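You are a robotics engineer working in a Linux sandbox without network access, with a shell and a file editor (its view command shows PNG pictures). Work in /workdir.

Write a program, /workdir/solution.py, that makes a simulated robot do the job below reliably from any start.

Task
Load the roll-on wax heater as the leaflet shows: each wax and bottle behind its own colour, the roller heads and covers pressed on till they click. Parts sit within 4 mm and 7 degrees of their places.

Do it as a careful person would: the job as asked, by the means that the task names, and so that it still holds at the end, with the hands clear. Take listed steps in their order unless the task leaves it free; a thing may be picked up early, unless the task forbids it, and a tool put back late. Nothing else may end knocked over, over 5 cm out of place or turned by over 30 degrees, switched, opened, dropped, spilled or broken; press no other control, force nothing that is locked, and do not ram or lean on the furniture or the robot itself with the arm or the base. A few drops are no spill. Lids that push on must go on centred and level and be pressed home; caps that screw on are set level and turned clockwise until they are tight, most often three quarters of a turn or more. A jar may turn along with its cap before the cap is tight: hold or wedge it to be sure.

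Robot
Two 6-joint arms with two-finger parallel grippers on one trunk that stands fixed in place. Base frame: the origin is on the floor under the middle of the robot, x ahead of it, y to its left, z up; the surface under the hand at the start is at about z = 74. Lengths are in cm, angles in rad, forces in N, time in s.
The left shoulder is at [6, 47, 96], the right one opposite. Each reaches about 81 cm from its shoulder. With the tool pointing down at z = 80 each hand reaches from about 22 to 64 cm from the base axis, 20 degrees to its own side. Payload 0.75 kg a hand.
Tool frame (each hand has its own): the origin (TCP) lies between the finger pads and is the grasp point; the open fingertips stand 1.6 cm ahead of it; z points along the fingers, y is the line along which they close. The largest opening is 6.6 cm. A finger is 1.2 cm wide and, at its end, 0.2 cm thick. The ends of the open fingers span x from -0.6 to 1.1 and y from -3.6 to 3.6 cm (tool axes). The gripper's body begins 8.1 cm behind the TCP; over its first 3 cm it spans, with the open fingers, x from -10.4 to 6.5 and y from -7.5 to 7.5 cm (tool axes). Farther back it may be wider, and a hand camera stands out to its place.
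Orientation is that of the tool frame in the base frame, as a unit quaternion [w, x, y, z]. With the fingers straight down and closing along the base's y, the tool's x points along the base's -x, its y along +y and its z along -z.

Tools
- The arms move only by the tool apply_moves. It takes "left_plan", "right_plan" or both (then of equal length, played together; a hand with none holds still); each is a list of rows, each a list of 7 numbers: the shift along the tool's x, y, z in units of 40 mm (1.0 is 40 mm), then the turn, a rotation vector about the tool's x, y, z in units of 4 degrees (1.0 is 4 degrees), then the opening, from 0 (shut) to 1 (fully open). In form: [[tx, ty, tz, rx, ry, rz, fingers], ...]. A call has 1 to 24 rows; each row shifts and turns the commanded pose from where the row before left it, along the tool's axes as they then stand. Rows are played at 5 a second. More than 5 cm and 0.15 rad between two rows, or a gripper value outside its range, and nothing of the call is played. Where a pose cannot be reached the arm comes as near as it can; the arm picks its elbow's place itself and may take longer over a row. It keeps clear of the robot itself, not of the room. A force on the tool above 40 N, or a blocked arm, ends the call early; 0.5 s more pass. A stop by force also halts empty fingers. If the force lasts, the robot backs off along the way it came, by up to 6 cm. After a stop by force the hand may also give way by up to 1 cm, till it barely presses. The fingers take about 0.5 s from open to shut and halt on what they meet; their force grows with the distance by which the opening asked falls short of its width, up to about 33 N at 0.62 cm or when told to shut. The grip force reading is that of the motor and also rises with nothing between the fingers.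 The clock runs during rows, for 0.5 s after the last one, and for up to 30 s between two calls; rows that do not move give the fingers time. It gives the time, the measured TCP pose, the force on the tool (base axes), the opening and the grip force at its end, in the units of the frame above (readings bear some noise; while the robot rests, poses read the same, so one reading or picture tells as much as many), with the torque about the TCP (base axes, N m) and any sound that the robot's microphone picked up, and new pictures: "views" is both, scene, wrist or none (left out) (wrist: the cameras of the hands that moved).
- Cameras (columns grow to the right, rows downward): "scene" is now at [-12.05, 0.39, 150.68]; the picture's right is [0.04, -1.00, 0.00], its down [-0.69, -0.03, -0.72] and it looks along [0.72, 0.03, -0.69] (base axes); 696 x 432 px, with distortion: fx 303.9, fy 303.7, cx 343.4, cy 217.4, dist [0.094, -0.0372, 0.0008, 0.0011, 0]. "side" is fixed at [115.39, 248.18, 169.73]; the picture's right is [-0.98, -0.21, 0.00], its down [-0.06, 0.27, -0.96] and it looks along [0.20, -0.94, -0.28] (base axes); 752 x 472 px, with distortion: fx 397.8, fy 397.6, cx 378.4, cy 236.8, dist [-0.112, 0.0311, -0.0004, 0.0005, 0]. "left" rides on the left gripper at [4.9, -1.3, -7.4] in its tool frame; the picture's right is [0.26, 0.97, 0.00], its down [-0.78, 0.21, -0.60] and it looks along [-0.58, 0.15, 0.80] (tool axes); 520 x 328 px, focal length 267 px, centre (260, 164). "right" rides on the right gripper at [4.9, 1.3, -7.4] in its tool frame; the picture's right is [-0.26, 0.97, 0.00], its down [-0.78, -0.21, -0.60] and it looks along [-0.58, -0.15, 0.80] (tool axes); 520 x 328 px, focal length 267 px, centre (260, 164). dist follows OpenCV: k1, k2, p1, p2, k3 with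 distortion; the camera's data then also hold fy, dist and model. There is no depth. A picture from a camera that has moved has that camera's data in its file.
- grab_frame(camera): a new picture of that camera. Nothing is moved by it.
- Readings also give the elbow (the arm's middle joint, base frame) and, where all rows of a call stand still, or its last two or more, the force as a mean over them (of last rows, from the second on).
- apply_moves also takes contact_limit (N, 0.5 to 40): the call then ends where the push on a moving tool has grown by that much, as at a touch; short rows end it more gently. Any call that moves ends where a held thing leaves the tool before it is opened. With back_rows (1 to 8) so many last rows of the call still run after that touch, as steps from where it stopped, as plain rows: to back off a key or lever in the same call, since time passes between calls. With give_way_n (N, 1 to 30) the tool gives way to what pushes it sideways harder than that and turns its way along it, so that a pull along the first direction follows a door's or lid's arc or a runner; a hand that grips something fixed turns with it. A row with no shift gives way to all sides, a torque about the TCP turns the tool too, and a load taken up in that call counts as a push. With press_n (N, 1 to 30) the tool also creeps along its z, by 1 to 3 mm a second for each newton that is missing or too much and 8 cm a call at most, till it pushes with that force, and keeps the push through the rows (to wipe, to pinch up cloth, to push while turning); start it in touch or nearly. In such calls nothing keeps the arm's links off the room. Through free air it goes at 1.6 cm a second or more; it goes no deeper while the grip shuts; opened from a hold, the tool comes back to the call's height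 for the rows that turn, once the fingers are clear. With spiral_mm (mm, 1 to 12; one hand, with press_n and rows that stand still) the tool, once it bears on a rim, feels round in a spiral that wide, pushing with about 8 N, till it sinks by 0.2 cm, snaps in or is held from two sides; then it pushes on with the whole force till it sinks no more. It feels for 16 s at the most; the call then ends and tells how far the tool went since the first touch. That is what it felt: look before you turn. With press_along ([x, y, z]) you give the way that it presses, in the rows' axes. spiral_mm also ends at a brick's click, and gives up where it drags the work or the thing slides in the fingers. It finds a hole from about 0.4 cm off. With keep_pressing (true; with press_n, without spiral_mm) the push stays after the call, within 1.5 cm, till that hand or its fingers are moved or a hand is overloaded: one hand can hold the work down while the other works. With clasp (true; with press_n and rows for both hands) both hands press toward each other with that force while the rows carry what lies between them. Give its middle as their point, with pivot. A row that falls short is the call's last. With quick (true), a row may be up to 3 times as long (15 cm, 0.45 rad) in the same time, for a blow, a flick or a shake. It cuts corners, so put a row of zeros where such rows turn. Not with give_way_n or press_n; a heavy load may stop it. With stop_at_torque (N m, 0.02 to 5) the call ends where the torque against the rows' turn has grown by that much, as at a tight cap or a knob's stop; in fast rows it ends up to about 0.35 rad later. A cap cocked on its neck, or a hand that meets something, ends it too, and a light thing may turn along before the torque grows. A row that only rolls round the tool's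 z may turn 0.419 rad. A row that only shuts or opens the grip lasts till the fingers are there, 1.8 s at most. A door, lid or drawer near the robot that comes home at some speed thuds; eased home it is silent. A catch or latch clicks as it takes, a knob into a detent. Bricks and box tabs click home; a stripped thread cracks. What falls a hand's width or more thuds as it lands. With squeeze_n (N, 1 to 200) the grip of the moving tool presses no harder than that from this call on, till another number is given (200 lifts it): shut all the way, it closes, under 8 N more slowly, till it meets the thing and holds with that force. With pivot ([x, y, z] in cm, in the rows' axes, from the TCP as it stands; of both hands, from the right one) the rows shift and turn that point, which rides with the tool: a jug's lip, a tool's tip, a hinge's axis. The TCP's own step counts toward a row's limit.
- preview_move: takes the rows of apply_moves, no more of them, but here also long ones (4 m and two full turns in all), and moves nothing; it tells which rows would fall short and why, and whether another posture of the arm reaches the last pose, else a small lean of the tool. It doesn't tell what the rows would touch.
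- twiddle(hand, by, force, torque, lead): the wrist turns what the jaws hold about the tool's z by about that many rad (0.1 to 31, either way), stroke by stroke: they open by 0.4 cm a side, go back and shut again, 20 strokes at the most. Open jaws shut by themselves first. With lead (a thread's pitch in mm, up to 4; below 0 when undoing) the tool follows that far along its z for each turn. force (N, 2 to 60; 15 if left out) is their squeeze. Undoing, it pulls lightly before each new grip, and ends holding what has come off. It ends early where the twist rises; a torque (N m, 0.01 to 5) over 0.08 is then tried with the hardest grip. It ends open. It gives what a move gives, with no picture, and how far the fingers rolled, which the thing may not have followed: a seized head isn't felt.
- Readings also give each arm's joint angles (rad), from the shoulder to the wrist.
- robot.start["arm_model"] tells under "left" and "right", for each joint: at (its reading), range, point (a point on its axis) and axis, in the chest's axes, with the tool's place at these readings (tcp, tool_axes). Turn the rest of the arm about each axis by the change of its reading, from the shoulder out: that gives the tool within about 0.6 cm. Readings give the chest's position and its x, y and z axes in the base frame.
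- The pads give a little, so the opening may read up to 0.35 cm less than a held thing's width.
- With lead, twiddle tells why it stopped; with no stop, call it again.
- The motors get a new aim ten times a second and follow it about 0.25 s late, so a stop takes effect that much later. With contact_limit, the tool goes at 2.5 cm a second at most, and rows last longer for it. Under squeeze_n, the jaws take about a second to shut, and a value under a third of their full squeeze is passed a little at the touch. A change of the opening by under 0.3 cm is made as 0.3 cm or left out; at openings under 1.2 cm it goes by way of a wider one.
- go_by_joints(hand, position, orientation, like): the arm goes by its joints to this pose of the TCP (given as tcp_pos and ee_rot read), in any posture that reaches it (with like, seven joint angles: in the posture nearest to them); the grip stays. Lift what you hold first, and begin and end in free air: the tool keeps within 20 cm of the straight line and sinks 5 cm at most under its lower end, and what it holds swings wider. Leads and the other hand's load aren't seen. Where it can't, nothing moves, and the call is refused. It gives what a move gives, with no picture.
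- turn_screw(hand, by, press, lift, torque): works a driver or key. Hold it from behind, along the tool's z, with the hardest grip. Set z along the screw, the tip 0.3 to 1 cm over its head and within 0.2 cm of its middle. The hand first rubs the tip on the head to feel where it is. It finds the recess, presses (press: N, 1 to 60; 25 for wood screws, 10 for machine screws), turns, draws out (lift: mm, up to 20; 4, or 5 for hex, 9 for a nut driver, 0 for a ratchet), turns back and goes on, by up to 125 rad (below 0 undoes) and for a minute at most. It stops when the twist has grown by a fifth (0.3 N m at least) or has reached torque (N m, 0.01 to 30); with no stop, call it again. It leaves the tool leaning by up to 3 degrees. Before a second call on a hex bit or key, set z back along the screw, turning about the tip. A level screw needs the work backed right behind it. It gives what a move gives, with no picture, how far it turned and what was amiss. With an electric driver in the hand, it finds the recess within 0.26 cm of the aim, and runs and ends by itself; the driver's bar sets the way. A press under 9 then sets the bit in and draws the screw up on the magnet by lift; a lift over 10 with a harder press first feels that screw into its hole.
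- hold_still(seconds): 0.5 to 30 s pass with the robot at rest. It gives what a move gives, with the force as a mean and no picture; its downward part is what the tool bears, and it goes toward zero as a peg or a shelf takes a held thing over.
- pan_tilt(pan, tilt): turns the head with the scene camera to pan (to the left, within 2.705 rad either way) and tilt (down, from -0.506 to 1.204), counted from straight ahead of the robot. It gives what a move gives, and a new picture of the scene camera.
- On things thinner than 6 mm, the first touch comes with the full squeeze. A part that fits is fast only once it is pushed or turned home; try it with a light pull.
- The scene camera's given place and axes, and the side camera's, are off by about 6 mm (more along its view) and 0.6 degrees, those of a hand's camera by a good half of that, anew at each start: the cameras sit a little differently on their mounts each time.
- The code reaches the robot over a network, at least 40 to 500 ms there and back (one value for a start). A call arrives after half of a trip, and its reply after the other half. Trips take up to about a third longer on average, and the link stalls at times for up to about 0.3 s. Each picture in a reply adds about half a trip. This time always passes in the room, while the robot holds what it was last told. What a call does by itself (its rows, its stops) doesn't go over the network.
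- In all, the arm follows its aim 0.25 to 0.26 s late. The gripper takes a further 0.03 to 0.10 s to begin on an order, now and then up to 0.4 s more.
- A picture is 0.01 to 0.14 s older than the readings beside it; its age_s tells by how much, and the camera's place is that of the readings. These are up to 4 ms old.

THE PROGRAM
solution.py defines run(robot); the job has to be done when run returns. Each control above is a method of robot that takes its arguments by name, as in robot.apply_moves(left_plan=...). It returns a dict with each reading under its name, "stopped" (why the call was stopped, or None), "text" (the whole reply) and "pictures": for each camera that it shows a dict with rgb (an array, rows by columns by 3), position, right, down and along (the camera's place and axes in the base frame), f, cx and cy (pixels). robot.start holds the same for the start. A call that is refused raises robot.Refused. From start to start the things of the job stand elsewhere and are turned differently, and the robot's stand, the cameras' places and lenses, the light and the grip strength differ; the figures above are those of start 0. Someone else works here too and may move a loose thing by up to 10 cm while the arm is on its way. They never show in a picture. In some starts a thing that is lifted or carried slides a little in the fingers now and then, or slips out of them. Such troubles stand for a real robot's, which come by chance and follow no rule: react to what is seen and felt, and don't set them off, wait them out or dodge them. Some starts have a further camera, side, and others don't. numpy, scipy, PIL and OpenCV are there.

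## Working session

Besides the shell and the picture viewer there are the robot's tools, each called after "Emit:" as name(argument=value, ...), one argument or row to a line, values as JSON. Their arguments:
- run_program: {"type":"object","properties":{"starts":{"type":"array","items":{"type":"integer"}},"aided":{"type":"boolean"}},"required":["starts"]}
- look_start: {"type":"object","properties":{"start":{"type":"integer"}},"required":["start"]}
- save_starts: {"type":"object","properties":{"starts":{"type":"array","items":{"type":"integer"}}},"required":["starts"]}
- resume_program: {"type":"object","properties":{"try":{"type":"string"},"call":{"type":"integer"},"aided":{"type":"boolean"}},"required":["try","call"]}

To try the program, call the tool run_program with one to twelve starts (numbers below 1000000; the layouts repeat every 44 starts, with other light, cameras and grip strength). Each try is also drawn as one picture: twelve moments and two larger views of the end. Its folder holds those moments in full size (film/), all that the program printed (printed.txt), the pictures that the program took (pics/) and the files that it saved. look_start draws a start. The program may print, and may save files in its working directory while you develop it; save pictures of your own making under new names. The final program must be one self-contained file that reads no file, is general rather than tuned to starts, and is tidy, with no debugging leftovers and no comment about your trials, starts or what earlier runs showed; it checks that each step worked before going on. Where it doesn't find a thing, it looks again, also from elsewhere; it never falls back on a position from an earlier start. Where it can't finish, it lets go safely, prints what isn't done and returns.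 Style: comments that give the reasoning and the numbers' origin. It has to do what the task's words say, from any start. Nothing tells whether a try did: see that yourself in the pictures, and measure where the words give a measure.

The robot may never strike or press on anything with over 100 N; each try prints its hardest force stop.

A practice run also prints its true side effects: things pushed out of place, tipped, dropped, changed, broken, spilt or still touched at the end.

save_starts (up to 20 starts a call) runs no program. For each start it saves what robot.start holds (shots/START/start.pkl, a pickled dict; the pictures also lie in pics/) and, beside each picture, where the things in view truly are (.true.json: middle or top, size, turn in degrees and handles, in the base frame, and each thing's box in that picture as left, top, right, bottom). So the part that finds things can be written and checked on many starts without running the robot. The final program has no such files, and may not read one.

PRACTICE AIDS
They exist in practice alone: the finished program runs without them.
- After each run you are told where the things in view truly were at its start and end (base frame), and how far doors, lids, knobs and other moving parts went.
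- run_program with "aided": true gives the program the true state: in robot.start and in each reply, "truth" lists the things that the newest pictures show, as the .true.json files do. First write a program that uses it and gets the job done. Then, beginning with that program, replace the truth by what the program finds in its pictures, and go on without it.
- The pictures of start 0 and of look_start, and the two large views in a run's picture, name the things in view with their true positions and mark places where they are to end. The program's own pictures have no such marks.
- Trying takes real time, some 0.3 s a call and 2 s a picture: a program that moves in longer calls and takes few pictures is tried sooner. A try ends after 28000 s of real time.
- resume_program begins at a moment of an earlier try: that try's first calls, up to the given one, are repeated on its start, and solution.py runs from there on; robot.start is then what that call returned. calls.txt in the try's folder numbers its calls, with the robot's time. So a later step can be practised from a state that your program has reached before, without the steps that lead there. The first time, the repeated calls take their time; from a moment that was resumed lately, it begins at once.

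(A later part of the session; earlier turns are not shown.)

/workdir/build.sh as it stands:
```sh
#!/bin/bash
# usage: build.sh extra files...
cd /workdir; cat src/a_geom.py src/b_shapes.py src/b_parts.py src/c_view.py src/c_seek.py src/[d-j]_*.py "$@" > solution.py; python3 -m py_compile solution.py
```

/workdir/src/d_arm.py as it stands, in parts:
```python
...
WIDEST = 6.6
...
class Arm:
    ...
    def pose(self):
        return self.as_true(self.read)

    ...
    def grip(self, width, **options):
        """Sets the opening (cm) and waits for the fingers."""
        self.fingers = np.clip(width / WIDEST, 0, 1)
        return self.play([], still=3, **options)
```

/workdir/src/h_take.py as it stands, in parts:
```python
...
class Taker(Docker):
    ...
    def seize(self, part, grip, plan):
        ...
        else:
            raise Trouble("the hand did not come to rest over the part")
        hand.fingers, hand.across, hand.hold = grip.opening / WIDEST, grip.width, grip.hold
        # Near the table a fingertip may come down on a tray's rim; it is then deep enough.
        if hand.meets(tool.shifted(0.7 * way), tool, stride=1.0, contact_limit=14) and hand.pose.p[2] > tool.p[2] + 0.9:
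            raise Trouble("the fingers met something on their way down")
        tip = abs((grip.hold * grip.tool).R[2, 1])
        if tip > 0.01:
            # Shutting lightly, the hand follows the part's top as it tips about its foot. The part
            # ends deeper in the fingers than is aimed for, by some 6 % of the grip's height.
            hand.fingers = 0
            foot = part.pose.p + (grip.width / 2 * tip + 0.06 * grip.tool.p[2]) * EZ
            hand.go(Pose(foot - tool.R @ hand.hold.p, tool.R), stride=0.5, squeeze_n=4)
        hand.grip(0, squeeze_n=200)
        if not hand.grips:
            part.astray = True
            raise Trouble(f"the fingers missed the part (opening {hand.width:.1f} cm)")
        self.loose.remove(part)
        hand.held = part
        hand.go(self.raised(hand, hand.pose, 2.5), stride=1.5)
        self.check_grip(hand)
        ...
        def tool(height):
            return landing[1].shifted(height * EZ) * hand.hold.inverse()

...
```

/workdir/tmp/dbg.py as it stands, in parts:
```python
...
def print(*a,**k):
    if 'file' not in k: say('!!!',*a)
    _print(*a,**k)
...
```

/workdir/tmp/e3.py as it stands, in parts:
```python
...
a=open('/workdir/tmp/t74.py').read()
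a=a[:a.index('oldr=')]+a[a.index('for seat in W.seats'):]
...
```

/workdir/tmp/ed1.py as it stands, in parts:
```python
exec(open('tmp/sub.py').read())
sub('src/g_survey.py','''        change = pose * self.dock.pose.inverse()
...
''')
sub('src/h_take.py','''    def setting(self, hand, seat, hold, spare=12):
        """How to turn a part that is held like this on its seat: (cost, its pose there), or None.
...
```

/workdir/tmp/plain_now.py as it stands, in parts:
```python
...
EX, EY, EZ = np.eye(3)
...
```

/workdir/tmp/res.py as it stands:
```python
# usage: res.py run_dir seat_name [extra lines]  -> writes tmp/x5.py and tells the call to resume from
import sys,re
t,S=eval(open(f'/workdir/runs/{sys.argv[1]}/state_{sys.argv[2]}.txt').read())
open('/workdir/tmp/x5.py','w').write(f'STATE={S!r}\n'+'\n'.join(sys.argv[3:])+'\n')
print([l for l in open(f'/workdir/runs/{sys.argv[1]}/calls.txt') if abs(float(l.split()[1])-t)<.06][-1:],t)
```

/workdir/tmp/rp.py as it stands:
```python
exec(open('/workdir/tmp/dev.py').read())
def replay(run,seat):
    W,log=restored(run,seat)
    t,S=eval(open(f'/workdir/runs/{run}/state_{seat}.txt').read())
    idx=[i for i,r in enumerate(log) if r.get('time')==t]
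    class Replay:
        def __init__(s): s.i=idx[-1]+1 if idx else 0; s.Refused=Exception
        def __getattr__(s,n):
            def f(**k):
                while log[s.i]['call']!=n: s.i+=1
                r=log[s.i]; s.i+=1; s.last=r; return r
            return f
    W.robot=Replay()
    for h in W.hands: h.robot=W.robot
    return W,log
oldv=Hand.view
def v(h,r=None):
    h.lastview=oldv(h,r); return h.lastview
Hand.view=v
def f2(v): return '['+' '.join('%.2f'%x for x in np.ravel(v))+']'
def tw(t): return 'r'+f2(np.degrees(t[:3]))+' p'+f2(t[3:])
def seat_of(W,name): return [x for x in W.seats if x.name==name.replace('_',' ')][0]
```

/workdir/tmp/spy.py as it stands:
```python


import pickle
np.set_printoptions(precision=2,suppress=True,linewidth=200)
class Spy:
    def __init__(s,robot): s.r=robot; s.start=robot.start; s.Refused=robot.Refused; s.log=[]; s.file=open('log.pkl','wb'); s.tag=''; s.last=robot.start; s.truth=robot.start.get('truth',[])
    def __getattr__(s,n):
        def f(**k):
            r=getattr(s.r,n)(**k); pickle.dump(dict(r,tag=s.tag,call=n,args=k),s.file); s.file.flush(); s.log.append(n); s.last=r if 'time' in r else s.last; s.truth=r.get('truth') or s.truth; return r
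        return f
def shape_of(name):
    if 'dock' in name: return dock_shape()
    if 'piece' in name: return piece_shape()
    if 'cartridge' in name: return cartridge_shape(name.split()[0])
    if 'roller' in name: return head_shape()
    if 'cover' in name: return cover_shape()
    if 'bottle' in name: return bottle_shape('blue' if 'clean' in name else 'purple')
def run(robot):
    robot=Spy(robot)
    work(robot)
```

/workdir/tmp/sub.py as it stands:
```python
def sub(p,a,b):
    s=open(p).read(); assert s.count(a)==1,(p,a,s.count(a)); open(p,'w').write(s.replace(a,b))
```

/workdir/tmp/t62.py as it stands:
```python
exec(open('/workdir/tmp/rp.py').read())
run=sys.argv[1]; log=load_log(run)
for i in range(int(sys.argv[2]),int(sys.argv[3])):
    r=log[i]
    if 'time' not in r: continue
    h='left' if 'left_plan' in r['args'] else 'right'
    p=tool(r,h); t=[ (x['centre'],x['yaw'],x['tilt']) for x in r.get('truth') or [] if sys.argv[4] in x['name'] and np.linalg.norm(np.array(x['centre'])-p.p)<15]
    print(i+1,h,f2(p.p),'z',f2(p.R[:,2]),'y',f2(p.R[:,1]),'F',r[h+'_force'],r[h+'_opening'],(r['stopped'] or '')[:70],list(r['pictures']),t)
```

```bash
cd /workdir; python3 tmp/t62.py 036_start82 36 46 "rose wax" | cut -c1-200;python3 tmp/t62.py 036_start82 68 92 "rose wax" | cut -c1-200; python3 tmp/t62.py 035_start82 217 227 "rose wax" | cut -c1-200
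```

```text
37 right [67.53 -29.09 89.45] z [0.44 0.13 -0.89] y [-0.90 0.10 -0.43] F [-5.8, -2.3, 0.6] 6.59  ['right'] [([69.9, -29.0, 79.7], -89.0, 0)]
38 right [68.04 -29.21 88.00] z [0.46 0.11 -0.88] y [-0.89 0.13 -0.44] F [-6.7, -1.9, 0.0] 6.59  ['right'] [([69.9, -29.0, 79.7], -89.0, 0)]
39 right [69.56 -29.47 84.96] z [0.46 0.09 -0.88] y [-0.89 0.13 -0.44] F [-6.2, -1.8, 1.2] 4.21  [] [([69.9, -29.0, 79.7], -89.0, 0)]
40 right [64.79 -29.82 83.96] z [0.44 0.08 -0.89] y [-0.89 0.13 -0.43] F [6.9, 2.1, -3.4] 2.46  [] [([66.3, -28.9, 80.3], -89.0, 21)]
41 right [64.84 -29.78 84.03] z [0.44 0.08 -0.89] y [-0.89 0.13 -0.43] F [5.5, 1.3, -3.3] 2.38  [] [([66.3, -28.8, 80.3], -89.0, 21)]
42 right [64.37 -29.86 86.71] z [0.43 0.08 -0.90] y [-0.90 0.13 -0.41] F [0.8, 0.2, -3.4] 2.38  [] [([65.8, -29.0, 83.0], -89.0, 20)]
43 left [38.04 9.91 89.95] z [-0.47 -0.28 -0.84] y [0.55 -0.83 -0.04] F [-5.2, 3.8, -0.9] 6.59  [] []
44 right [38.96 -8.79 91.20] z [0.14 0.10 -0.99] y [-0.99 0.10 -0.13] F [-2.5, -4.2, -1.8] 2.38  [] [([39.9, -8.6, 87.4], -89.0, 6)]
45 right [28.08 -0.04 96.90] z [-0.01 0.11 -0.99] y [-1.00 0.07 0.02] F [-0.1, 0.0, 0.7] 2.38  [] [([28.7, 0.0, 92.9], -89.0, 2)]
69 right [27.21 -0.34 87.24] z [0.01 0.07 -1.00] y [-1.00 0.07 -0.00] F [0.0, -0.6, 23.1] 2.34  [] [([27.9, -0.3, 83.4], -88.0, 2)]
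70 right [27.25 -0.38 86.42] z [0.01 0.07 -1.00] y [-1.00 0.07 -0.01] F [-0.4, -0.1, 21.0] 2.38  [] [([27.9, -0.4, 82.6], -87.0, 1)]
71 right [27.30 -0.36 85.77] z [0.01 0.07 -1.00] y [-1.00 0.07 -0.01] F [-1.8, -2.4, 27.4] 2.38  [] [([27.9, -0.4, 82.0], -87.0, 1)]
72 right [27.29 -0.37 85.76] z [0.01 0.07 -1.00] y [-1.00 0.07 -0.01] F [-2.8, -1.6, 32.7] 2.38  [] [([27.9, -0.4, 82.0], -87.0, 1)]
73 right [27.28 -0.39 85.85] z [0.01 0.08 -1.00] y [-1.00 0.07 -0.01] F [1.1, 4.1, 0.5] 2.38  [] [([27.9, -0.4, 82.0], -87.0, 1)]
74 right [27.33 -0.42 85.90] z [0.01 0.08 -1.00] y [-1.00 0.07 -0.01] F [2.3, 3.0, 0.5] 4.17  [] [([27.9, -0.4, 82.0], -88.0, 1)]
75 right [27.36 -0.46 91.72] z [0.01 0.07 -1.00] y [-1.00 0.07 -0.01] F [0.2, 0.5, -1.4] 4.17  [] [([27.9, -0.4, 82.0], -88.0, 1)]
77 left [28.36 14.75 100.78] z [-0.05 -0.43 -0.90] y [0.98 -0.18 0.03] F [-2.1, 2.1, -2.6] 6.59  [] []
78 left [37.90 9.85 89.66] z [-0.47 -0.29 -0.84] y [0.56 -0.83 -0.03] F [0.2, 0.2, 0.9] 6.59  ['left'] []
79 right [27.46 -0.39 92.02] z [0.02 0.07 -1.00] y [-1.00 0.07 -0.01] F [-2.0, -4.9, -0.2] 0.51  [] [([27.9, -0.4, 82.0], -88.0, 1)]
80 right [27.41 -0.27 90.16] z [0.01 0.08 -1.00] y [-1.00 0.07 -0.01] F [-0.2, -0.9, 1.1] 0.51  [] [([27.9, -0.4, 82.0], -88.0, 1)]
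81 right [27.44 -0.26 89.10] z [0.01 0.08 -1.00] y [-1.00 0.07 -0.01] F [-1.1, -0.6, 10.3] 0.51  [] [([28.0, -0.4, 82.0], -88.0, 1)]
82 right [27.49 -0.24 89.02] z [0.02 0.09 -1.00] y [-1.00 0.07 -0.02] F [-0.3, -1.9, 16.2] 0.51  [] [([28.0, -0.3, 81.9], -88.0, 1)]
83 right [27.47 -0.27 88.80] z [0.02 0.08 -1.00] y [-1.00 0.07 -0.02] F [-0.5, 0.1, 17.8] 0.51  [] [([28.0, -0.3, 81.7], -88.0, 1)]
84 right [27.42 -0.37 88.45] z [0.02 0.08 -1.00] y [-1.00 0.07 -0.02] F [1.5, 2.4, 19.6] 0.47  [] [([28.0, -0.3, 81.3], -88.0, 1)]
85 right [27.44 -0.38 88.36] z [0.02 0.08 -1.00] y [-1.00 0.07 -0.02] F [1.9, 5.3, 27.4] 0.47  [] [([28.0, -0.4, 81.3], -88.0, 2)]
86 right [27.41 -0.40 88.34] z [0.02 0.08 -1.00] y [-1.00 0.07 -0.02] F [0.6, 1.6, 31.1] 0.47  [] [([28.0, -0.4, 81.2], -88.0, 2)]
87 right [27.41 -0.40 88.32] z [0.02 0.07 -1.00] y [-1.00 0.07 -0.02] F [-0.5, 0.7, 37.2] 0.47  [] [([28.0, -0.4, 81.2], -88.0, 2)]
88 right [27.44 -0.41 88.40] z [0.02 0.08 -1.00] y [-1.00 0.07 -0.01] F [0.3, -0.4, 6.5] 0.51  [] [([28.0, -0.4, 81.3], -88.0, 1)]
89 right [27.36 -0.41 90.60] z [0.01 0.07 -1.00] y [-1.00 0.07 -0.01] F [0.5, 1.5, -1.2] 0.51  [] [([27.9, -0.4, 81.3], -88.0, 1)]
90 right [27.43 -0.40 91.14] z [0.01 0.07 -1.00] y [-1.00 0.07 -0.01] F [1.1, 1.7, -1.4] 6.59  [] [([27.9, -0.4, 81.3], -88.0, 1)]
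92 left [28.36 14.43 100.29] z [-0.05 -0.44 -0.90] y [0.98 -0.17 0.03] F [-2.6, 2.4, 0.6] 6.59  [] []
218 right [67.91 -28.93 89.45] z [0.44 0.13 -0.89] y [-0.90 0.09 -0.43] F [-2.6, -1.2, 1.0] 6.59  ['right'] [([69.9, -29.0, 79.7], -89.0, 0)]
219 right [68.09 -29.30 87.75] z [0.45 0.11 -0.89] y [-0.89 0.13 -0.44] F [-6.1, -2.3, 0.2] 6.59  ['right'] [([69.9, -29.0, 79.7], -89.0, 0)]
220 right [69.89 -29.58 84.92] z [0.46 0.09 -0.88] y [-0.89 0.13 -0.45] F [-5.7, -2.4, -0.2] 4.21  [] [([69.9, -29.0, 79.8], -89.0, 0)]
221 right [65.06 -29.64 83.45] z [0.44 0.08 -0.89] y [-0.89 0.13 -0.43] F [6.5, 1.6, 0.4] 2.42  [] [([66.6, -28.8, 79.9], -89.0, 25)]
222 right [65.10 -29.62 83.49] z [0.45 0.08 -0.89] y [-0.89 0.13 -0.44] F [7.0, 1.4, -3.1] 2.34  [] [([66.7, -28.8, 79.9], -89.0, 25)]
223 right [64.79 -29.63 86.48] z [0.44 0.08 -0.90] y [-0.90 0.12 -0.43] F [1.4, -0.5, -2.7] 2.34  [] [([66.4, -28.9, 82.9], -89.0, 24)]
224 left [38.03 9.97 89.94] z [-0.48 -0.28 -0.83] y [0.55 -0.83 -0.03] F [-4.1, 3.4, -0.7] 6.59  [] []
225 right [39.36 -8.74 91.13] z [0.13 0.10 -0.99] y [-0.99 0.09 -0.12] F [-1.8, -3.5, -1.1] 2.34  [] [([40.4, -8.7, 87.4], -88.0, 9)]
226 right [28.11 -0.08 96.76] z [-0.01 0.11 -0.99] y [-1.00 0.07 0.01] F [0.2, 0.5, 0.1] 2.34  [] [([28.9, -0.1, 92.8], -89.0, 3)]
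```

```bash
cd /workdir; python3 - <<'E'
exec(open('tmp/sub.py').read())
sub('src/h_take.py','''            # Shutting lightly, the hand follows the part's top as it tips about its foot. The part
            # ends deeper in the fingers than is aimed for, by some 6 % of the grip's height.
            hand.fingers = 0
            foot = part.pose.p + (grip.width / 2 * tip + 0.06 * grip.tool.p[2]) * EZ
''','''            # The hand tips the part about its foot, loosely, so that the foot stays on the tray.
            # The outstretched arm sinks as it turns back, by some 6 % of the grip's height.
            hand.fingers = (grip.width + 0.35) / WIDEST
            foot = part.pose.p + (grip.width / 2 * tip + 0.06 * grip.tool.p[2]) * EZ
''')
E
./build.sh tmp/spy.py tmp/dbg.py tmp/x5.py
```

```text
(no output)
```

Emit:
resume_program(
  try="035_start82",
  call=179,
  aided=true,
)

```text
start 82: the program ran to its end; ended at 687 s after 74 calls; force stops 0; side effects: none; picture: runs/037_start82/film.png
truly, at the start (base frame, cm): wax heater dock middle [56.0, 9.9, 75.7], turned -107.0 degrees; wax hand piece middle [53.8, 47.0, 78.7], turned -94.0 degrees; honey wax cartridge middle [63.0, -29.0, 79.7], turned -85.0 degrees; wax hand piece middle [60.7, 47.0, 78.7], turned -91.0 degrees; rose wax cartridge middle [69.9, -29.0, 79.7], turned -89.0 degrees; wax hand piece middle [67.6, 47.0, 78.7], turned -88.0 degrees; aloe wax cartridge middle [56.1, -29.0, 79.7], turned -93.0 degrees; wax cleanser bottle middle [46.9, 47.3, 79.2], turned -100.0 degrees; wax oil bottle middle [49.2, -29.3, 79.2], turned -80.0 degrees; roller head middle [49.2, -18.3, 75.8], turned -95.0 degrees; heater cover middle [46.9, 36.3, 77.4], turned -86.0 degrees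; roller head middle [56.1, -18.3, 75.8], turned -89.0 degrees; heater cover middle [53.8, 36.3, 77.4], turned -91.0 degrees; roller head middle [63.0, -18.3, 75.8], turned -83.0 degrees; heater cover middle [60.7, 36.3, 77.4], turned -96.0 degrees; wax tray middle [59.5, -23.5, 74.6], turned -90.0 degrees
truly, at the end (base frame, cm): wax heater dock middle [27.2, -0.4, 75.7], turned -88.0 degrees; wax hand piece middle [27.7, 7.6, 79.6], turned 93.0 degrees; honey wax cartridge middle [27.8, 7.6, 81.2], turned -87.0 degrees; wax hand piece middle [28.0, -0.4, 79.6], turned 92.0 degrees; rose wax cartridge middle [28.0, -0.5, 81.2], turned -87.0 degrees; wax hand piece middle [28.2, -8.4, 79.6], turned 92.0 degrees; aloe wax cartridge middle [28.2, -8.4, 81.2], turned -87.0 degrees; wax cleanser bottle middle [46.9, 47.3, 79.2], turned -100.0 degrees; wax oil bottle middle [49.2, -29.3, 79.2], turned -80.0 degrees; roller head middle [49.2, -18.3, 75.8], turned -95.0 degrees; heater cover middle [46.9, 36.3, 77.4], turned -86.0 degrees; roller head middle [56.1, -18.3, 75.8], turned -89.0 degrees; heater cover middle [53.8, 36.3, 77.4], turned -91.0 degrees; roller head middle [63.0, -18.3, 75.8], turned -83.0 degrees; heater cover middle [60.7, 36.3, 77.4], turned -96.0 degrees; heater tray middle [57.2, 41.8, 74.6], turned -90.0 degrees
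not done: [] rss MB 198
```

```bash
cd /workdir; d=$(ls -d runs/*_start82 | tail -1); awk '/SEAT rose cartridge/{f=1} f{print}' $d/debug.txt | grep -v " miss " | cut -c1-200; python3 tmp/t62.py $(basename $d) 36 46 "rose wax" | cut -c1-200
```

```text
#35 SEAT rose cartridge t 592.1 cpu 7
  #35 seize plan right [70.38 -29.44 79.88] lean 0 tool tilt 27 w 2.4/4.2 true [69.9, -29.0, 79.7] tilt 0 yaw -89.0
  #36 confirm True r[0.00 0.00 -1.97] p[-0.48 -0.24 0.04] err [-0.00 0.00 -0.22] [-0.01 5.77 -5.65]
  #37 confirm True r[0.00 0.00 -0.46] p[-0.02 -0.03 0.03] err [0.00 0.00 -0.20] [0.09 5.70 -5.68]
   #47 v2 mid [-0.23 1.75 17.61] foot [-0.32 2.28 12.34] yaw -1.3 lean 5.8 sup 0.81/188 true mid [-0.24 1.81 17.60] yaw -2 tilt 6 | chg r[0.96 -5.60 -1.38] p[2.02 0.14 -0.12]
   #53 v1 mid [0.17 1.00 15.74] foot [0.16 0.99 10.44] yaw -0.7 lean 0.2 sup 0.81/90 true mid [0.13 1.00 15.80] yaw -1 tilt 0 | chg r[-0.05 0.16 -0.21] p[0.00 -0.06 0.10]
   #70 v2 mid [0.13 0.92 7.13] foot [0.14 0.91 1.83] yaw 0.4 lean 0.2 sup 0.76/64 true mid [0.13 0.80 7.20] yaw 1 tilt 1 | chg r[-0.07 0.45 0.59] p[-0.19 -0.02 -0.08]
37 right [68.01 -29.24 87.85] z [0.45 0.10 -0.88] y [-0.89 0.13 -0.44] F [-5.0, -0.6, 1.8] 6.59  ['right'] [([69.9, -29.0, 79.7], -89.0, 0)]
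38 right [69.93 -29.50 84.90] z [0.46 0.09 -0.88] y [-0.89 0.13 -0.45] F [-7.2, -1.2, -0.2] 4.21  [] [([70.0, -29.0, 79.8], -89.0, 1)]
39 right [65.06 -29.71 84.13] z [0.44 0.09 -0.89] y [-0.89 0.12 -0.43] F [6.9, 1.0, -1.9] 2.65  [] [([67.3, -29.0, 79.6], -89.0, 29)]
40 right [65.05 -29.69 84.17] z [0.44 0.09 -0.89] y [-0.89 0.13 -0.43] F [3.8, 1.2, -0.5] 2.34  [] [([67.3, -29.0, 79.6], -89.0, 28)]
41 right [64.74 -29.75 86.64] z [0.43 0.08 -0.90] y [-0.90 0.13 -0.42] F [1.3, 0.3, -2.9] 2.34  [] [([67.0, -29.2, 82.1], -90.0, 27)]
42 left [38.11 9.80 90.00] z [-0.47 -0.28 -0.84] y [0.56 -0.83 -0.04] F [-5.0, 4.3, 0.2] 6.59  [] []
43 right [39.09 -8.67 91.15] z [0.13 0.10 -0.99] y [-0.99 0.09 -0.12] F [-2.9, -3.1, -1.4] 2.34  [] [([40.6, -8.8, 86.3], -89.0, 13)]
44 right [27.92 0.14 96.87] z [-0.01 0.11 -0.99] y [-1.00 0.07 0.01] F [-0.1, -0.2, -0.1] 2.34  [] [([29.0, -0.1, 91.8], -90.0, 6)]
46 left [28.39 15.17 101.07] z [-0.05 -0.44 -0.90] y [0.98 -0.17 0.03] F [-1.9, 2.3, -1.1] 6.59  [] []
```

```bash
cd /workdir; python3 tmp/res.py 035_start3201 aloe_hand_piece 'FIRST=2; NSEATS=6'; ./build.sh tmp/spy.py tmp/dbg.py tmp/x5.py; ls runs/035_start3007/state*
```

```text
['104 328.7 s apply_moves\n'] 328.7
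runs/035_start3007/state_aloe_cartridge.txt
runs/035_start3007/state_aloe_cover.txt
runs/035_start3007/state_aloe_hand_piece.txt
runs/035_start3007/state_aloe_roller_head.txt
runs/035_start3007/state_blue_bottle.txt
runs/035_start3007/state_honey_cartridge.txt
runs/035_start3007/state_honey_cover.txt
runs/035_start3007/state_honey_hand_piece.txt
runs/035_start3007/state_honey_roller_head.txt
runs/035_start3007/state_purple_bottle.txt
runs/035_start3007/state_rose_cartridge.txt
runs/035_start3007/state_rose_cover.txt
runs/035_start3007/state_rose_hand_piece.txt
runs/035_start3007/state_rose_roller_head.txt
```

Emit:
resume_program(
  try="035_start3201",
  call=104,
  aided=true,
)

```text
start 3201: the program ran to its end; ended at 692 s after 141 calls; force stops 0; side effects: none; picture: runs/038_start3201/film.png
truly, at the start (base frame, cm): wax heater dock middle [54.6, 4.5, 75.7], turned -90.0 degrees; wax hand piece middle [56.7, 42.0, 78.7], turned -94.0 degrees; honey wax cartridge middle [62.1, -33.8, 79.7], turned -71.0 degrees; wax hand piece middle [63.6, 42.0, 78.7], turned -91.0 degrees; rose wax cartridge middle [68.7, -32.1, 79.7], turned -75.0 degrees; wax hand piece middle [70.5, 42.0, 78.7], turned -88.0 degrees; aloe wax cartridge middle [55.4, -35.5, 79.7], turned -79.0 degrees; wax cleanser bottle middle [49.8, 42.3, 79.2], turned -100.0 degrees; wax oil bottle middle [48.8, -37.5, 79.2], turned -66.0 degrees; roller head middle [46.0, -26.8, 75.8], turned -81.0 degrees; heater cover middle [49.8, 31.3, 77.4], turned -86.0 degrees; roller head middle [52.7, -25.1, 75.8], turned -75.0 degrees; heater cover middle [56.7, 31.3, 77.4], turned -91.0 degrees; roller head middle [59.4, -23.4, 75.8], turned -69.0 degrees; heater cover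 middle [63.6, 31.3, 77.4], turned -96.0 degrees; wax tray middle [57.3, -29.3, 74.6], turned -76.0 degrees
truly, at the end (base frame, cm): wax heater dock middle [27.6, -0.4, 75.7], turned -89.0 degrees; wax hand piece middle [28.3, 7.5, 79.6], turned -89.0 degrees; honey wax cartridge middle [28.3, 7.5, 81.2], turned 92.0 degrees; wax hand piece middle [28.4, -0.4, 79.6], turned 91.0 degrees; rose wax cartridge middle [28.4, -0.3, 81.2], turned 91.0 degrees; wax hand piece middle [28.5, -8.4, 79.6], turned -89.0 degrees; aloe wax cartridge middle [28.5, -8.4, 81.2], turned -89.0 degrees; wax cleanser bottle middle [49.8, 42.3, 79.2], turned -100.0 degrees; wax oil bottle middle [48.8, -37.5, 79.2], turned -66.0 degrees; roller head middle [46.0, -26.8, 75.8], turned -81.0 degrees; heater cover middle [49.8, 31.3, 77.4], turned -86.0 degrees; roller head middle [52.7, -25.1, 75.8], turned -75.0 degrees; heater cover middle [56.7, 31.3, 77.4], turned -91.0 degrees; roller head middle [59.4, -23.4, 75.8], turned -69.0 degrees; heater cover middle [63.6, 31.3, 77.4], turned -96.0 degrees
not done: [] rss MB 242
```

```bash
cd /workdir; d=$(ls -d runs/*_start3201 | tail -1); grep -v " miss \|confirm True" $d/debug.txt | cut -c1-200; python3 tmp/res.py 035_start3007 rose_cover 'FIRST=10; NSEATS=12'; ./build.sh tmp/spy.py tmp/dbg.py tmp/x5.py
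```

```text
#0 SEAT aloe hand piece t 328.7 cpu 0
  #0 seize plan left [70.54 42.00 78.67] lean 0 tool tilt 28 w 3.8/5.6 true [70.5, 42.0, 78.7] tilt 0 yaw -88.0
   #13 v2 mid [8.47 0.10 14.35] foot [8.46 -0.46 10.14] yaw -2.0 lean 7.6 sup 0.77/179 true mid [8.50 0.05 14.30] yaw -3 tilt 8 | chg r[0.06 7.78 -1.79] p[-0.97 -0.40 -2.05]
   #19 v1 mid [7.99 0.52 8.03] foot [8.01 0.53 3.78] yaw -0.6 lean 0.3 sup 0.73/98 true mid [8.11 0.56 8.10] yaw -1 tilt 1 | chg r[-0.25 -0.16 -0.39] p[-0.08 -0.04 0.04]
   #28 v2 mid [8.04 0.75 5.62] foot [8.03 0.79 1.37] yaw -0.2 lean 0.6 sup 0.75/181 true mid [8.11 0.76 5.60] yaw -1 tilt 0 | chg r[-0.01 -0.52 0.12] p[0.08 -0.08 0.02]
#28 SEAT aloe cartridge t 403.6 cpu 6
  #28 seize plan right [54.96 -36.12 79.69] lean 0 tool tilt 0 w 2.4/4.2 true [55.4, -35.5, 79.7] tilt 0 yaw -79.0
   #40 v2 mid [8.15 1.02 17.87] foot [8.13 1.09 12.57] yaw 3.4 lean 0.8 sup 0.83/180 true mid [8.12 0.96 17.90] yaw 3 tilt 1 | chg r[0.01 -0.77 3.48] p[0.36 -0.12 0.24]
   #46 v1 mid [8.04 0.68 15.57] foot [8.05 0.69 10.27] yaw 0.1 lean 0.1 sup 0.84/87 true mid [8.01 0.66 15.60] yaw 0 tilt 0 | chg r[0.00 0.02 0.11] p[-0.04 -0.01 -0.04]
   #61 v2 mid [7.99 0.83 7.14] foot [7.99 0.83 1.84] yaw -0.2 lean 0.0 sup 0.75/64 true mid [8.01 0.76 7.20] yaw 0 tilt 1 | chg r[-0.23 0.02 0.51] p[-0.10 0.05 -0.06]
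#61 SEAT honey cartridge t 489.5 cpu 14
  #61 seize plan right [62.07 -33.92 79.75] lean 0 tool tilt 18 w 2.4/4.2 true [62.1, -33.8, 79.7] tilt 0 yaw -71.0
   #74 v2 mid [-8.23 1.06 17.60] foot [-8.22 1.21 12.30] yaw 4.0 lean 1.7 sup 0.84/208 true mid [-8.28 1.14 17.70] yaw 4 tilt 2 | chg r[0.31 -1.58 3.49] p[0.38 0.17 0.06]
   #80 v1 mid [-8.03 0.78 15.62] foot [-8.02 0.77 10.32] yaw 0.1 lean 0.2 sup 0.85/98 true mid [-8.09 0.84 15.70] yaw 0 tilt 0 | chg r[-0.22 -0.12 -0.15] p[0.01 0.04 -0.02]
   #103 v2 mid [-7.91 0.84 7.12] foot [-7.90 0.82 1.82] yaw 1.0 lean 0.2 sup 0.77/71 true mid [-7.89 0.84 7.20] yaw 1 tilt 1 | chg r[0.06 0.35 0.64] p[-0.20 0.20 -0.10]
#103 SEAT rose cartridge t 591.4 cpu 23
  #103 seize plan right [68.73 -32.41 79.78] lean 0 tool tilt 22 w 2.4/4.2 true [68.7, -32.1, 79.7] tilt 0 yaw -75.0
   #116 v2 mid [-0.07 0.92 18.03] foot [-0.06 0.86 12.73] yaw 3.8 lean 0.7 sup 0.83/182 true mid [-0.08 0.90 18.10] yaw 4 tilt 1 | chg r[0.26 1.00 3.76] p[0.02 0.01 0.11]
   #122 v1 mid [-0.11 0.72 15.69] foot [-0.10 0.72 10.39] yaw -0.2 lean 0.1 sup 0.83/88 true mid [-0.19 0.70 15.70] yaw 0 tilt 0 | chg r[0.00 -0.12 -0.16] p[0.03 0.05 0.02]
   #137 v2 mid [-0.06 0.75 7.14] foot [0.01 0.74 1.84] yaw -0.1 lean 0.8 sup 0.76/64 true mid [-0.09 0.80 7.20] yaw 0 tilt 1 | chg r[-0.56 0.03 0.11] p[-0.07 0.07 -0.06]
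['359 894.3 s apply_moves\n'] 894.3
```

```bash
cd /workdir; head -c 120 tmp/x5.py; echo; tail -1 tmp/x5.py; tail -c 300 solution.py; ls runs | tail -4
```

```text
STATE={'aisle': 3.7260720786008266, 'model': {'left': {'at': [0.54175, 0.15603, 0.00017, 1.52105, -0.00017, 1.48074, 0.5
FIRST=10; NSEATS=12
86924947612473]]), ([17.34474978697449, -20.767565303544266, 94.71587461726781], [[-0.5410772740908255, -0.7775426049889573, 0.3204104881077236], [-0.6873632811258572, 0.6284029506696828, 0.3641997410069555], [-0.4845277115112565, -0.023178201324233275, -0.8744687917593363]]))]}
FIRST=10; NSEATS=12
035_start83
036_start82
037_start82
038_start3201
```

Emit:
resume_program(
  try="035_start3007",
  call=359,
  aided=true,
)

```text
start 3007: the program ran to its end; ended at 1163 s after 75 calls; force stops 0; side effects: none; picture: runs/039_start3007/film.png
truly, at the start (base frame, cm): wax heater dock middle [51.3, 4.1, 75.7], turned 46.0 degrees; wax hand piece middle [45.9, 41.7, 78.7], turned -90.0 degrees; honey wax cartridge middle [58.0, -34.0, 79.7], turned -85.0 degrees; wax hand piece middle [52.8, 42.1, 78.7], turned -87.0 degrees; rose wax cartridge middle [64.9, -34.0, 79.7], turned -89.0 degrees; wax hand piece middle [59.7, 42.6, 78.7], turned -84.0 degrees; aloe wax cartridge middle [51.1, -34.0, 79.7], turned -93.0 degrees; wax cleanser bottle middle [39.0, 41.6, 79.2], turned -96.0 degrees; wax oil bottle middle [44.2, -34.3, 79.2], turned -80.0 degrees; roller head middle [44.2, -23.3, 75.8], turned -95.0 degrees; heater cover middle [39.7, 30.6, 77.4], turned -82.0 degrees; roller head middle [51.1, -23.3, 75.8], turned -89.0 degrees; heater cover middle [46.6, 31.0, 77.4], turned -87.0 degrees; roller head middle [58.0, -23.3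, 75.8], turned -83.0 degrees; heater cover middle [53.5, 31.5, 77.4], turned -92.0 degrees; heater tray middle [49.7, 36.7, 74.6], turned -86.0 degrees
truly, at the end (base frame, cm): wax heater dock middle [28.0, -0.3, 75.7], turned -90.0 degrees; wax hand piece middle [28.8, 7.8, 79.6], turned -90.0 degrees; honey wax cartridge middle [28.8, 7.7, 81.2], turned 90.0 degrees; wax hand piece middle [28.8, -0.2, 79.6], turned -90.0 degrees; rose wax cartridge middle [28.9, -0.2, 81.2], turned -90.0 degrees; wax hand piece middle [28.9, -8.3, 79.6], turned -90.0 degrees; aloe wax cartridge middle [28.9, -8.3, 81.2], turned -90.0 degrees; wax cleanser bottle middle [39.0, 41.6, 79.2], turned -96.0 degrees; wax oil bottle middle [44.2, -34.3, 79.2], turned -80.0 degrees; roller head middle [28.9, -8.2, 87.2], turned -91.0 degrees; heater cover middle [28.9, -8.3, 86.2], turned -90.0 degrees; roller head middle [28.8, -0.1, 87.2], turned -91.0 degrees; heater cover middle [60.5, -3.0, 76.9], turned -13.0 degrees; roller head middle [28.8, 7.8, 87.1], turned -91.0 degrees; heater cover middle [28.8, -0.2, 86.2], turned -90.0 degrees; heater tray middle [49.6, 36.7, 74.6], turned -86.0 degrees
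rose cover: the left arm: stopped in row 7 (left hand): the held thing left the tool
honey cover: no such part is in sight and within reach
not done: ['honey cover'] rss MB 433
```

```bash
cd /workdir; d=$(ls -d runs/*_start3007 | tail -1); echo $d; grep -v " miss \|confirm True" $d/debug.txt | cut -c1-200
```

```text
runs/039_start3007
#0 SEAT rose cover t 894.3 cpu 1
  #0 seize plan left [47.22 31.20 77.17] lean 0 tool tilt 12 w 3.8/5.6 true [46.6, 31.0, 77.4] tilt 0 yaw -87.0
  #9 TROUBLE the left arm: stopped in row 7 (left hand): the held thing left the tool 
!!! rose cover: the left arm: stopped in row 7 (left hand): the held thing left the tool
  #16-18 inspect [60.69 -2.27 77.10] lean 1 sc 0.63 -> None true [60.5, -3.0, 76.9] tilt 0 yaw -13.0
  #19-21 inspect [36.98 -3.65 77.40] lean 90 sc 0.55 -> None true [28.9, -8.3, 86.2] tilt 0 yaw -90.0
  #22-24 inspect [71.35 23.21 76.11] lean 90 sc 0.50 -> None true [53.5, 31.5, 77.4] tilt 0 yaw -92.0
  #28-30 inspect [40.99 -7.53 76.09] lean 90 sc 0.52 -> None true [28.9, -8.3, 86.2] tilt 0 yaw -90.0
  #32-34 inspect [71.72 13.02 77.40] lean 90 sc 0.51 -> [72.08 13.70 77.24] lean 1 sup 0.70 true [60.5, -3.0, 76.9] tilt 0 yaw -13.0
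  #34 seize plan left [53.32 31.62 77.13] lean 0 tool tilt 0 w 3.8/5.6 true [53.5, 31.5, 77.4] tilt 0 yaw -92.0
   #47 v3 mid [0.21 0.73 20.33] foot [0.09 0.86 17.41] yaw 1.2 lean 3.5 sup 0.68/139 true mid [0.20 0.90 20.50] yaw 2 tilt 3 | chg r[1.87 -0.49 0.48] p[0.03 0.14 0.07]
   #56 v3 mid [-0.27 0.86 17.96] foot [-0.35 0.79 15.04] yaw -0.0 lean 2.2 sup 0.60/140 true mid [-0.30 0.90 18.10] yaw 1 tilt 2 | chg r[0.78 1.07 0.22] p[0.01 0.06 0.09]
   #63 v3 mid [-0.06 0.69 13.27] foot [-0.06 0.63 10.34] yaw -0.0 lean 1.2 sup 0.63/149 true mid [-0.20 0.70 13.30] yaw 0 tilt 1 | chg r[0.12 2.69 0.68] p[-0.14 0.02 0.32]
   #72 v2 mid [-0.06 0.69 12.11] foot [-0.07 0.69 9.18] yaw 0.3 lean 0.2 sup 0.61/126 true mid [-0.10 0.80 12.20] yaw 0 tilt 0 | chg r[0.25 -0.04 0.06] p[-0.02 0.07 -0.04]
#72 SEAT honey cover t 1150.1 cpu 79
!!! honey cover: no such part is in sight and within reach
```

```bash
cd /workdir; ls runs/039_start3007/ex*; python3 - <<'E'
import cv2,numpy as np,glob
ims=[cv2.imread(f) for f in sorted(glob.glob('/workdir/runs/039_start3007/ex*.jpg'))]
print([i.shape for i in ims])
ims=[ims[0],ims[2],ims[-1]]
W=max(i.shape[1] for i in ims)
cv2.imwrite('/workdir/tmp/a.png',np.vstack([cv2.copyMakeBorder(i,0,0,0,W-i.shape[1],0) for i in ims]))
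E
python3 tmp/t62.py 039_start3007 4 12 "cover" | cut -c1-230
```

```text
runs/039_start3007/ex01.jpg
runs/039_start3007/ex01.pkl
runs/039_start3007/ex02.jpg
runs/039_start3007/ex02.pkl
runs/039_start3007/ex03.jpg
runs/039_start3007/ex03.pkl
runs/039_start3007/ex04.jpg
runs/039_start3007/ex04.pkl
runs/039_start3007/ex05.jpg
runs/039_start3007/ex05.pkl
[(328, 1040, 3), (328, 1040, 3), (328, 1040, 3), (328, 1040, 3), (328, 1040, 3)]
5 left [46.53 31.23 78.94] z [-0.02 -0.07 -1.00] y [1.00 0.05 -0.02] F [1.1, 0.5, 10.0] 3.69  [] [([46.5, 31.0, 77.4], -88.0, 1), ([53.5, 31.5, 77.4], -92.0, 0)]
6 left [46.36 31.33 82.53] z [-0.02 -0.07 -1.00] y [1.00 0.06 -0.02] F [0.0, 0.5, -4.4] 3.69  [] [([46.4, 31.2, 81.0], -87.0, 1), ([53.5, 31.5, 77.4], -92.0, 0)]
7 right [17.22 -12.79 94.63] z [0.33 0.36 -0.87] y [-0.77 0.63 -0.03] F [0.1, -2.8, -0.3] 6.59  [] []
8 left [36.57 14.32 87.57] z [-0.01 -0.06 -1.00] y [1.00 0.05 -0.02] F [-3.5, 3.2, 0.0] 3.69  [] [([36.5, 13.8, 85.9], -87.0, 3)]
9 left [32.75 7.59 96.02] z [-0.04 -0.03 -1.00] y [1.00 0.01 -0.04] F [-2.6, 1.7, -0.4] 0.0 stopped in row 7 (left hand): the held thing left the tool; the comman [] []
10 left [32.75 7.59 96.03] z [-0.04 -0.03 -1.00] y [1.00 0.01 -0.04] F [-1.0, 1.7, -0.5] 0.0  [] []
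11 left [32.79 7.61 96.02] z [-0.04 -0.03 -1.00] y [1.00 0.01 -0.04] F [1.2, -0.2, -0.1] 1.81  [] []
12 right [23.64 -52.00 99.55] z [-0.04 -0.03 -1.00] y [0.08 1.00 -0.04] F [-1.2, 0.4, -1.6] 6.59  [] []
```

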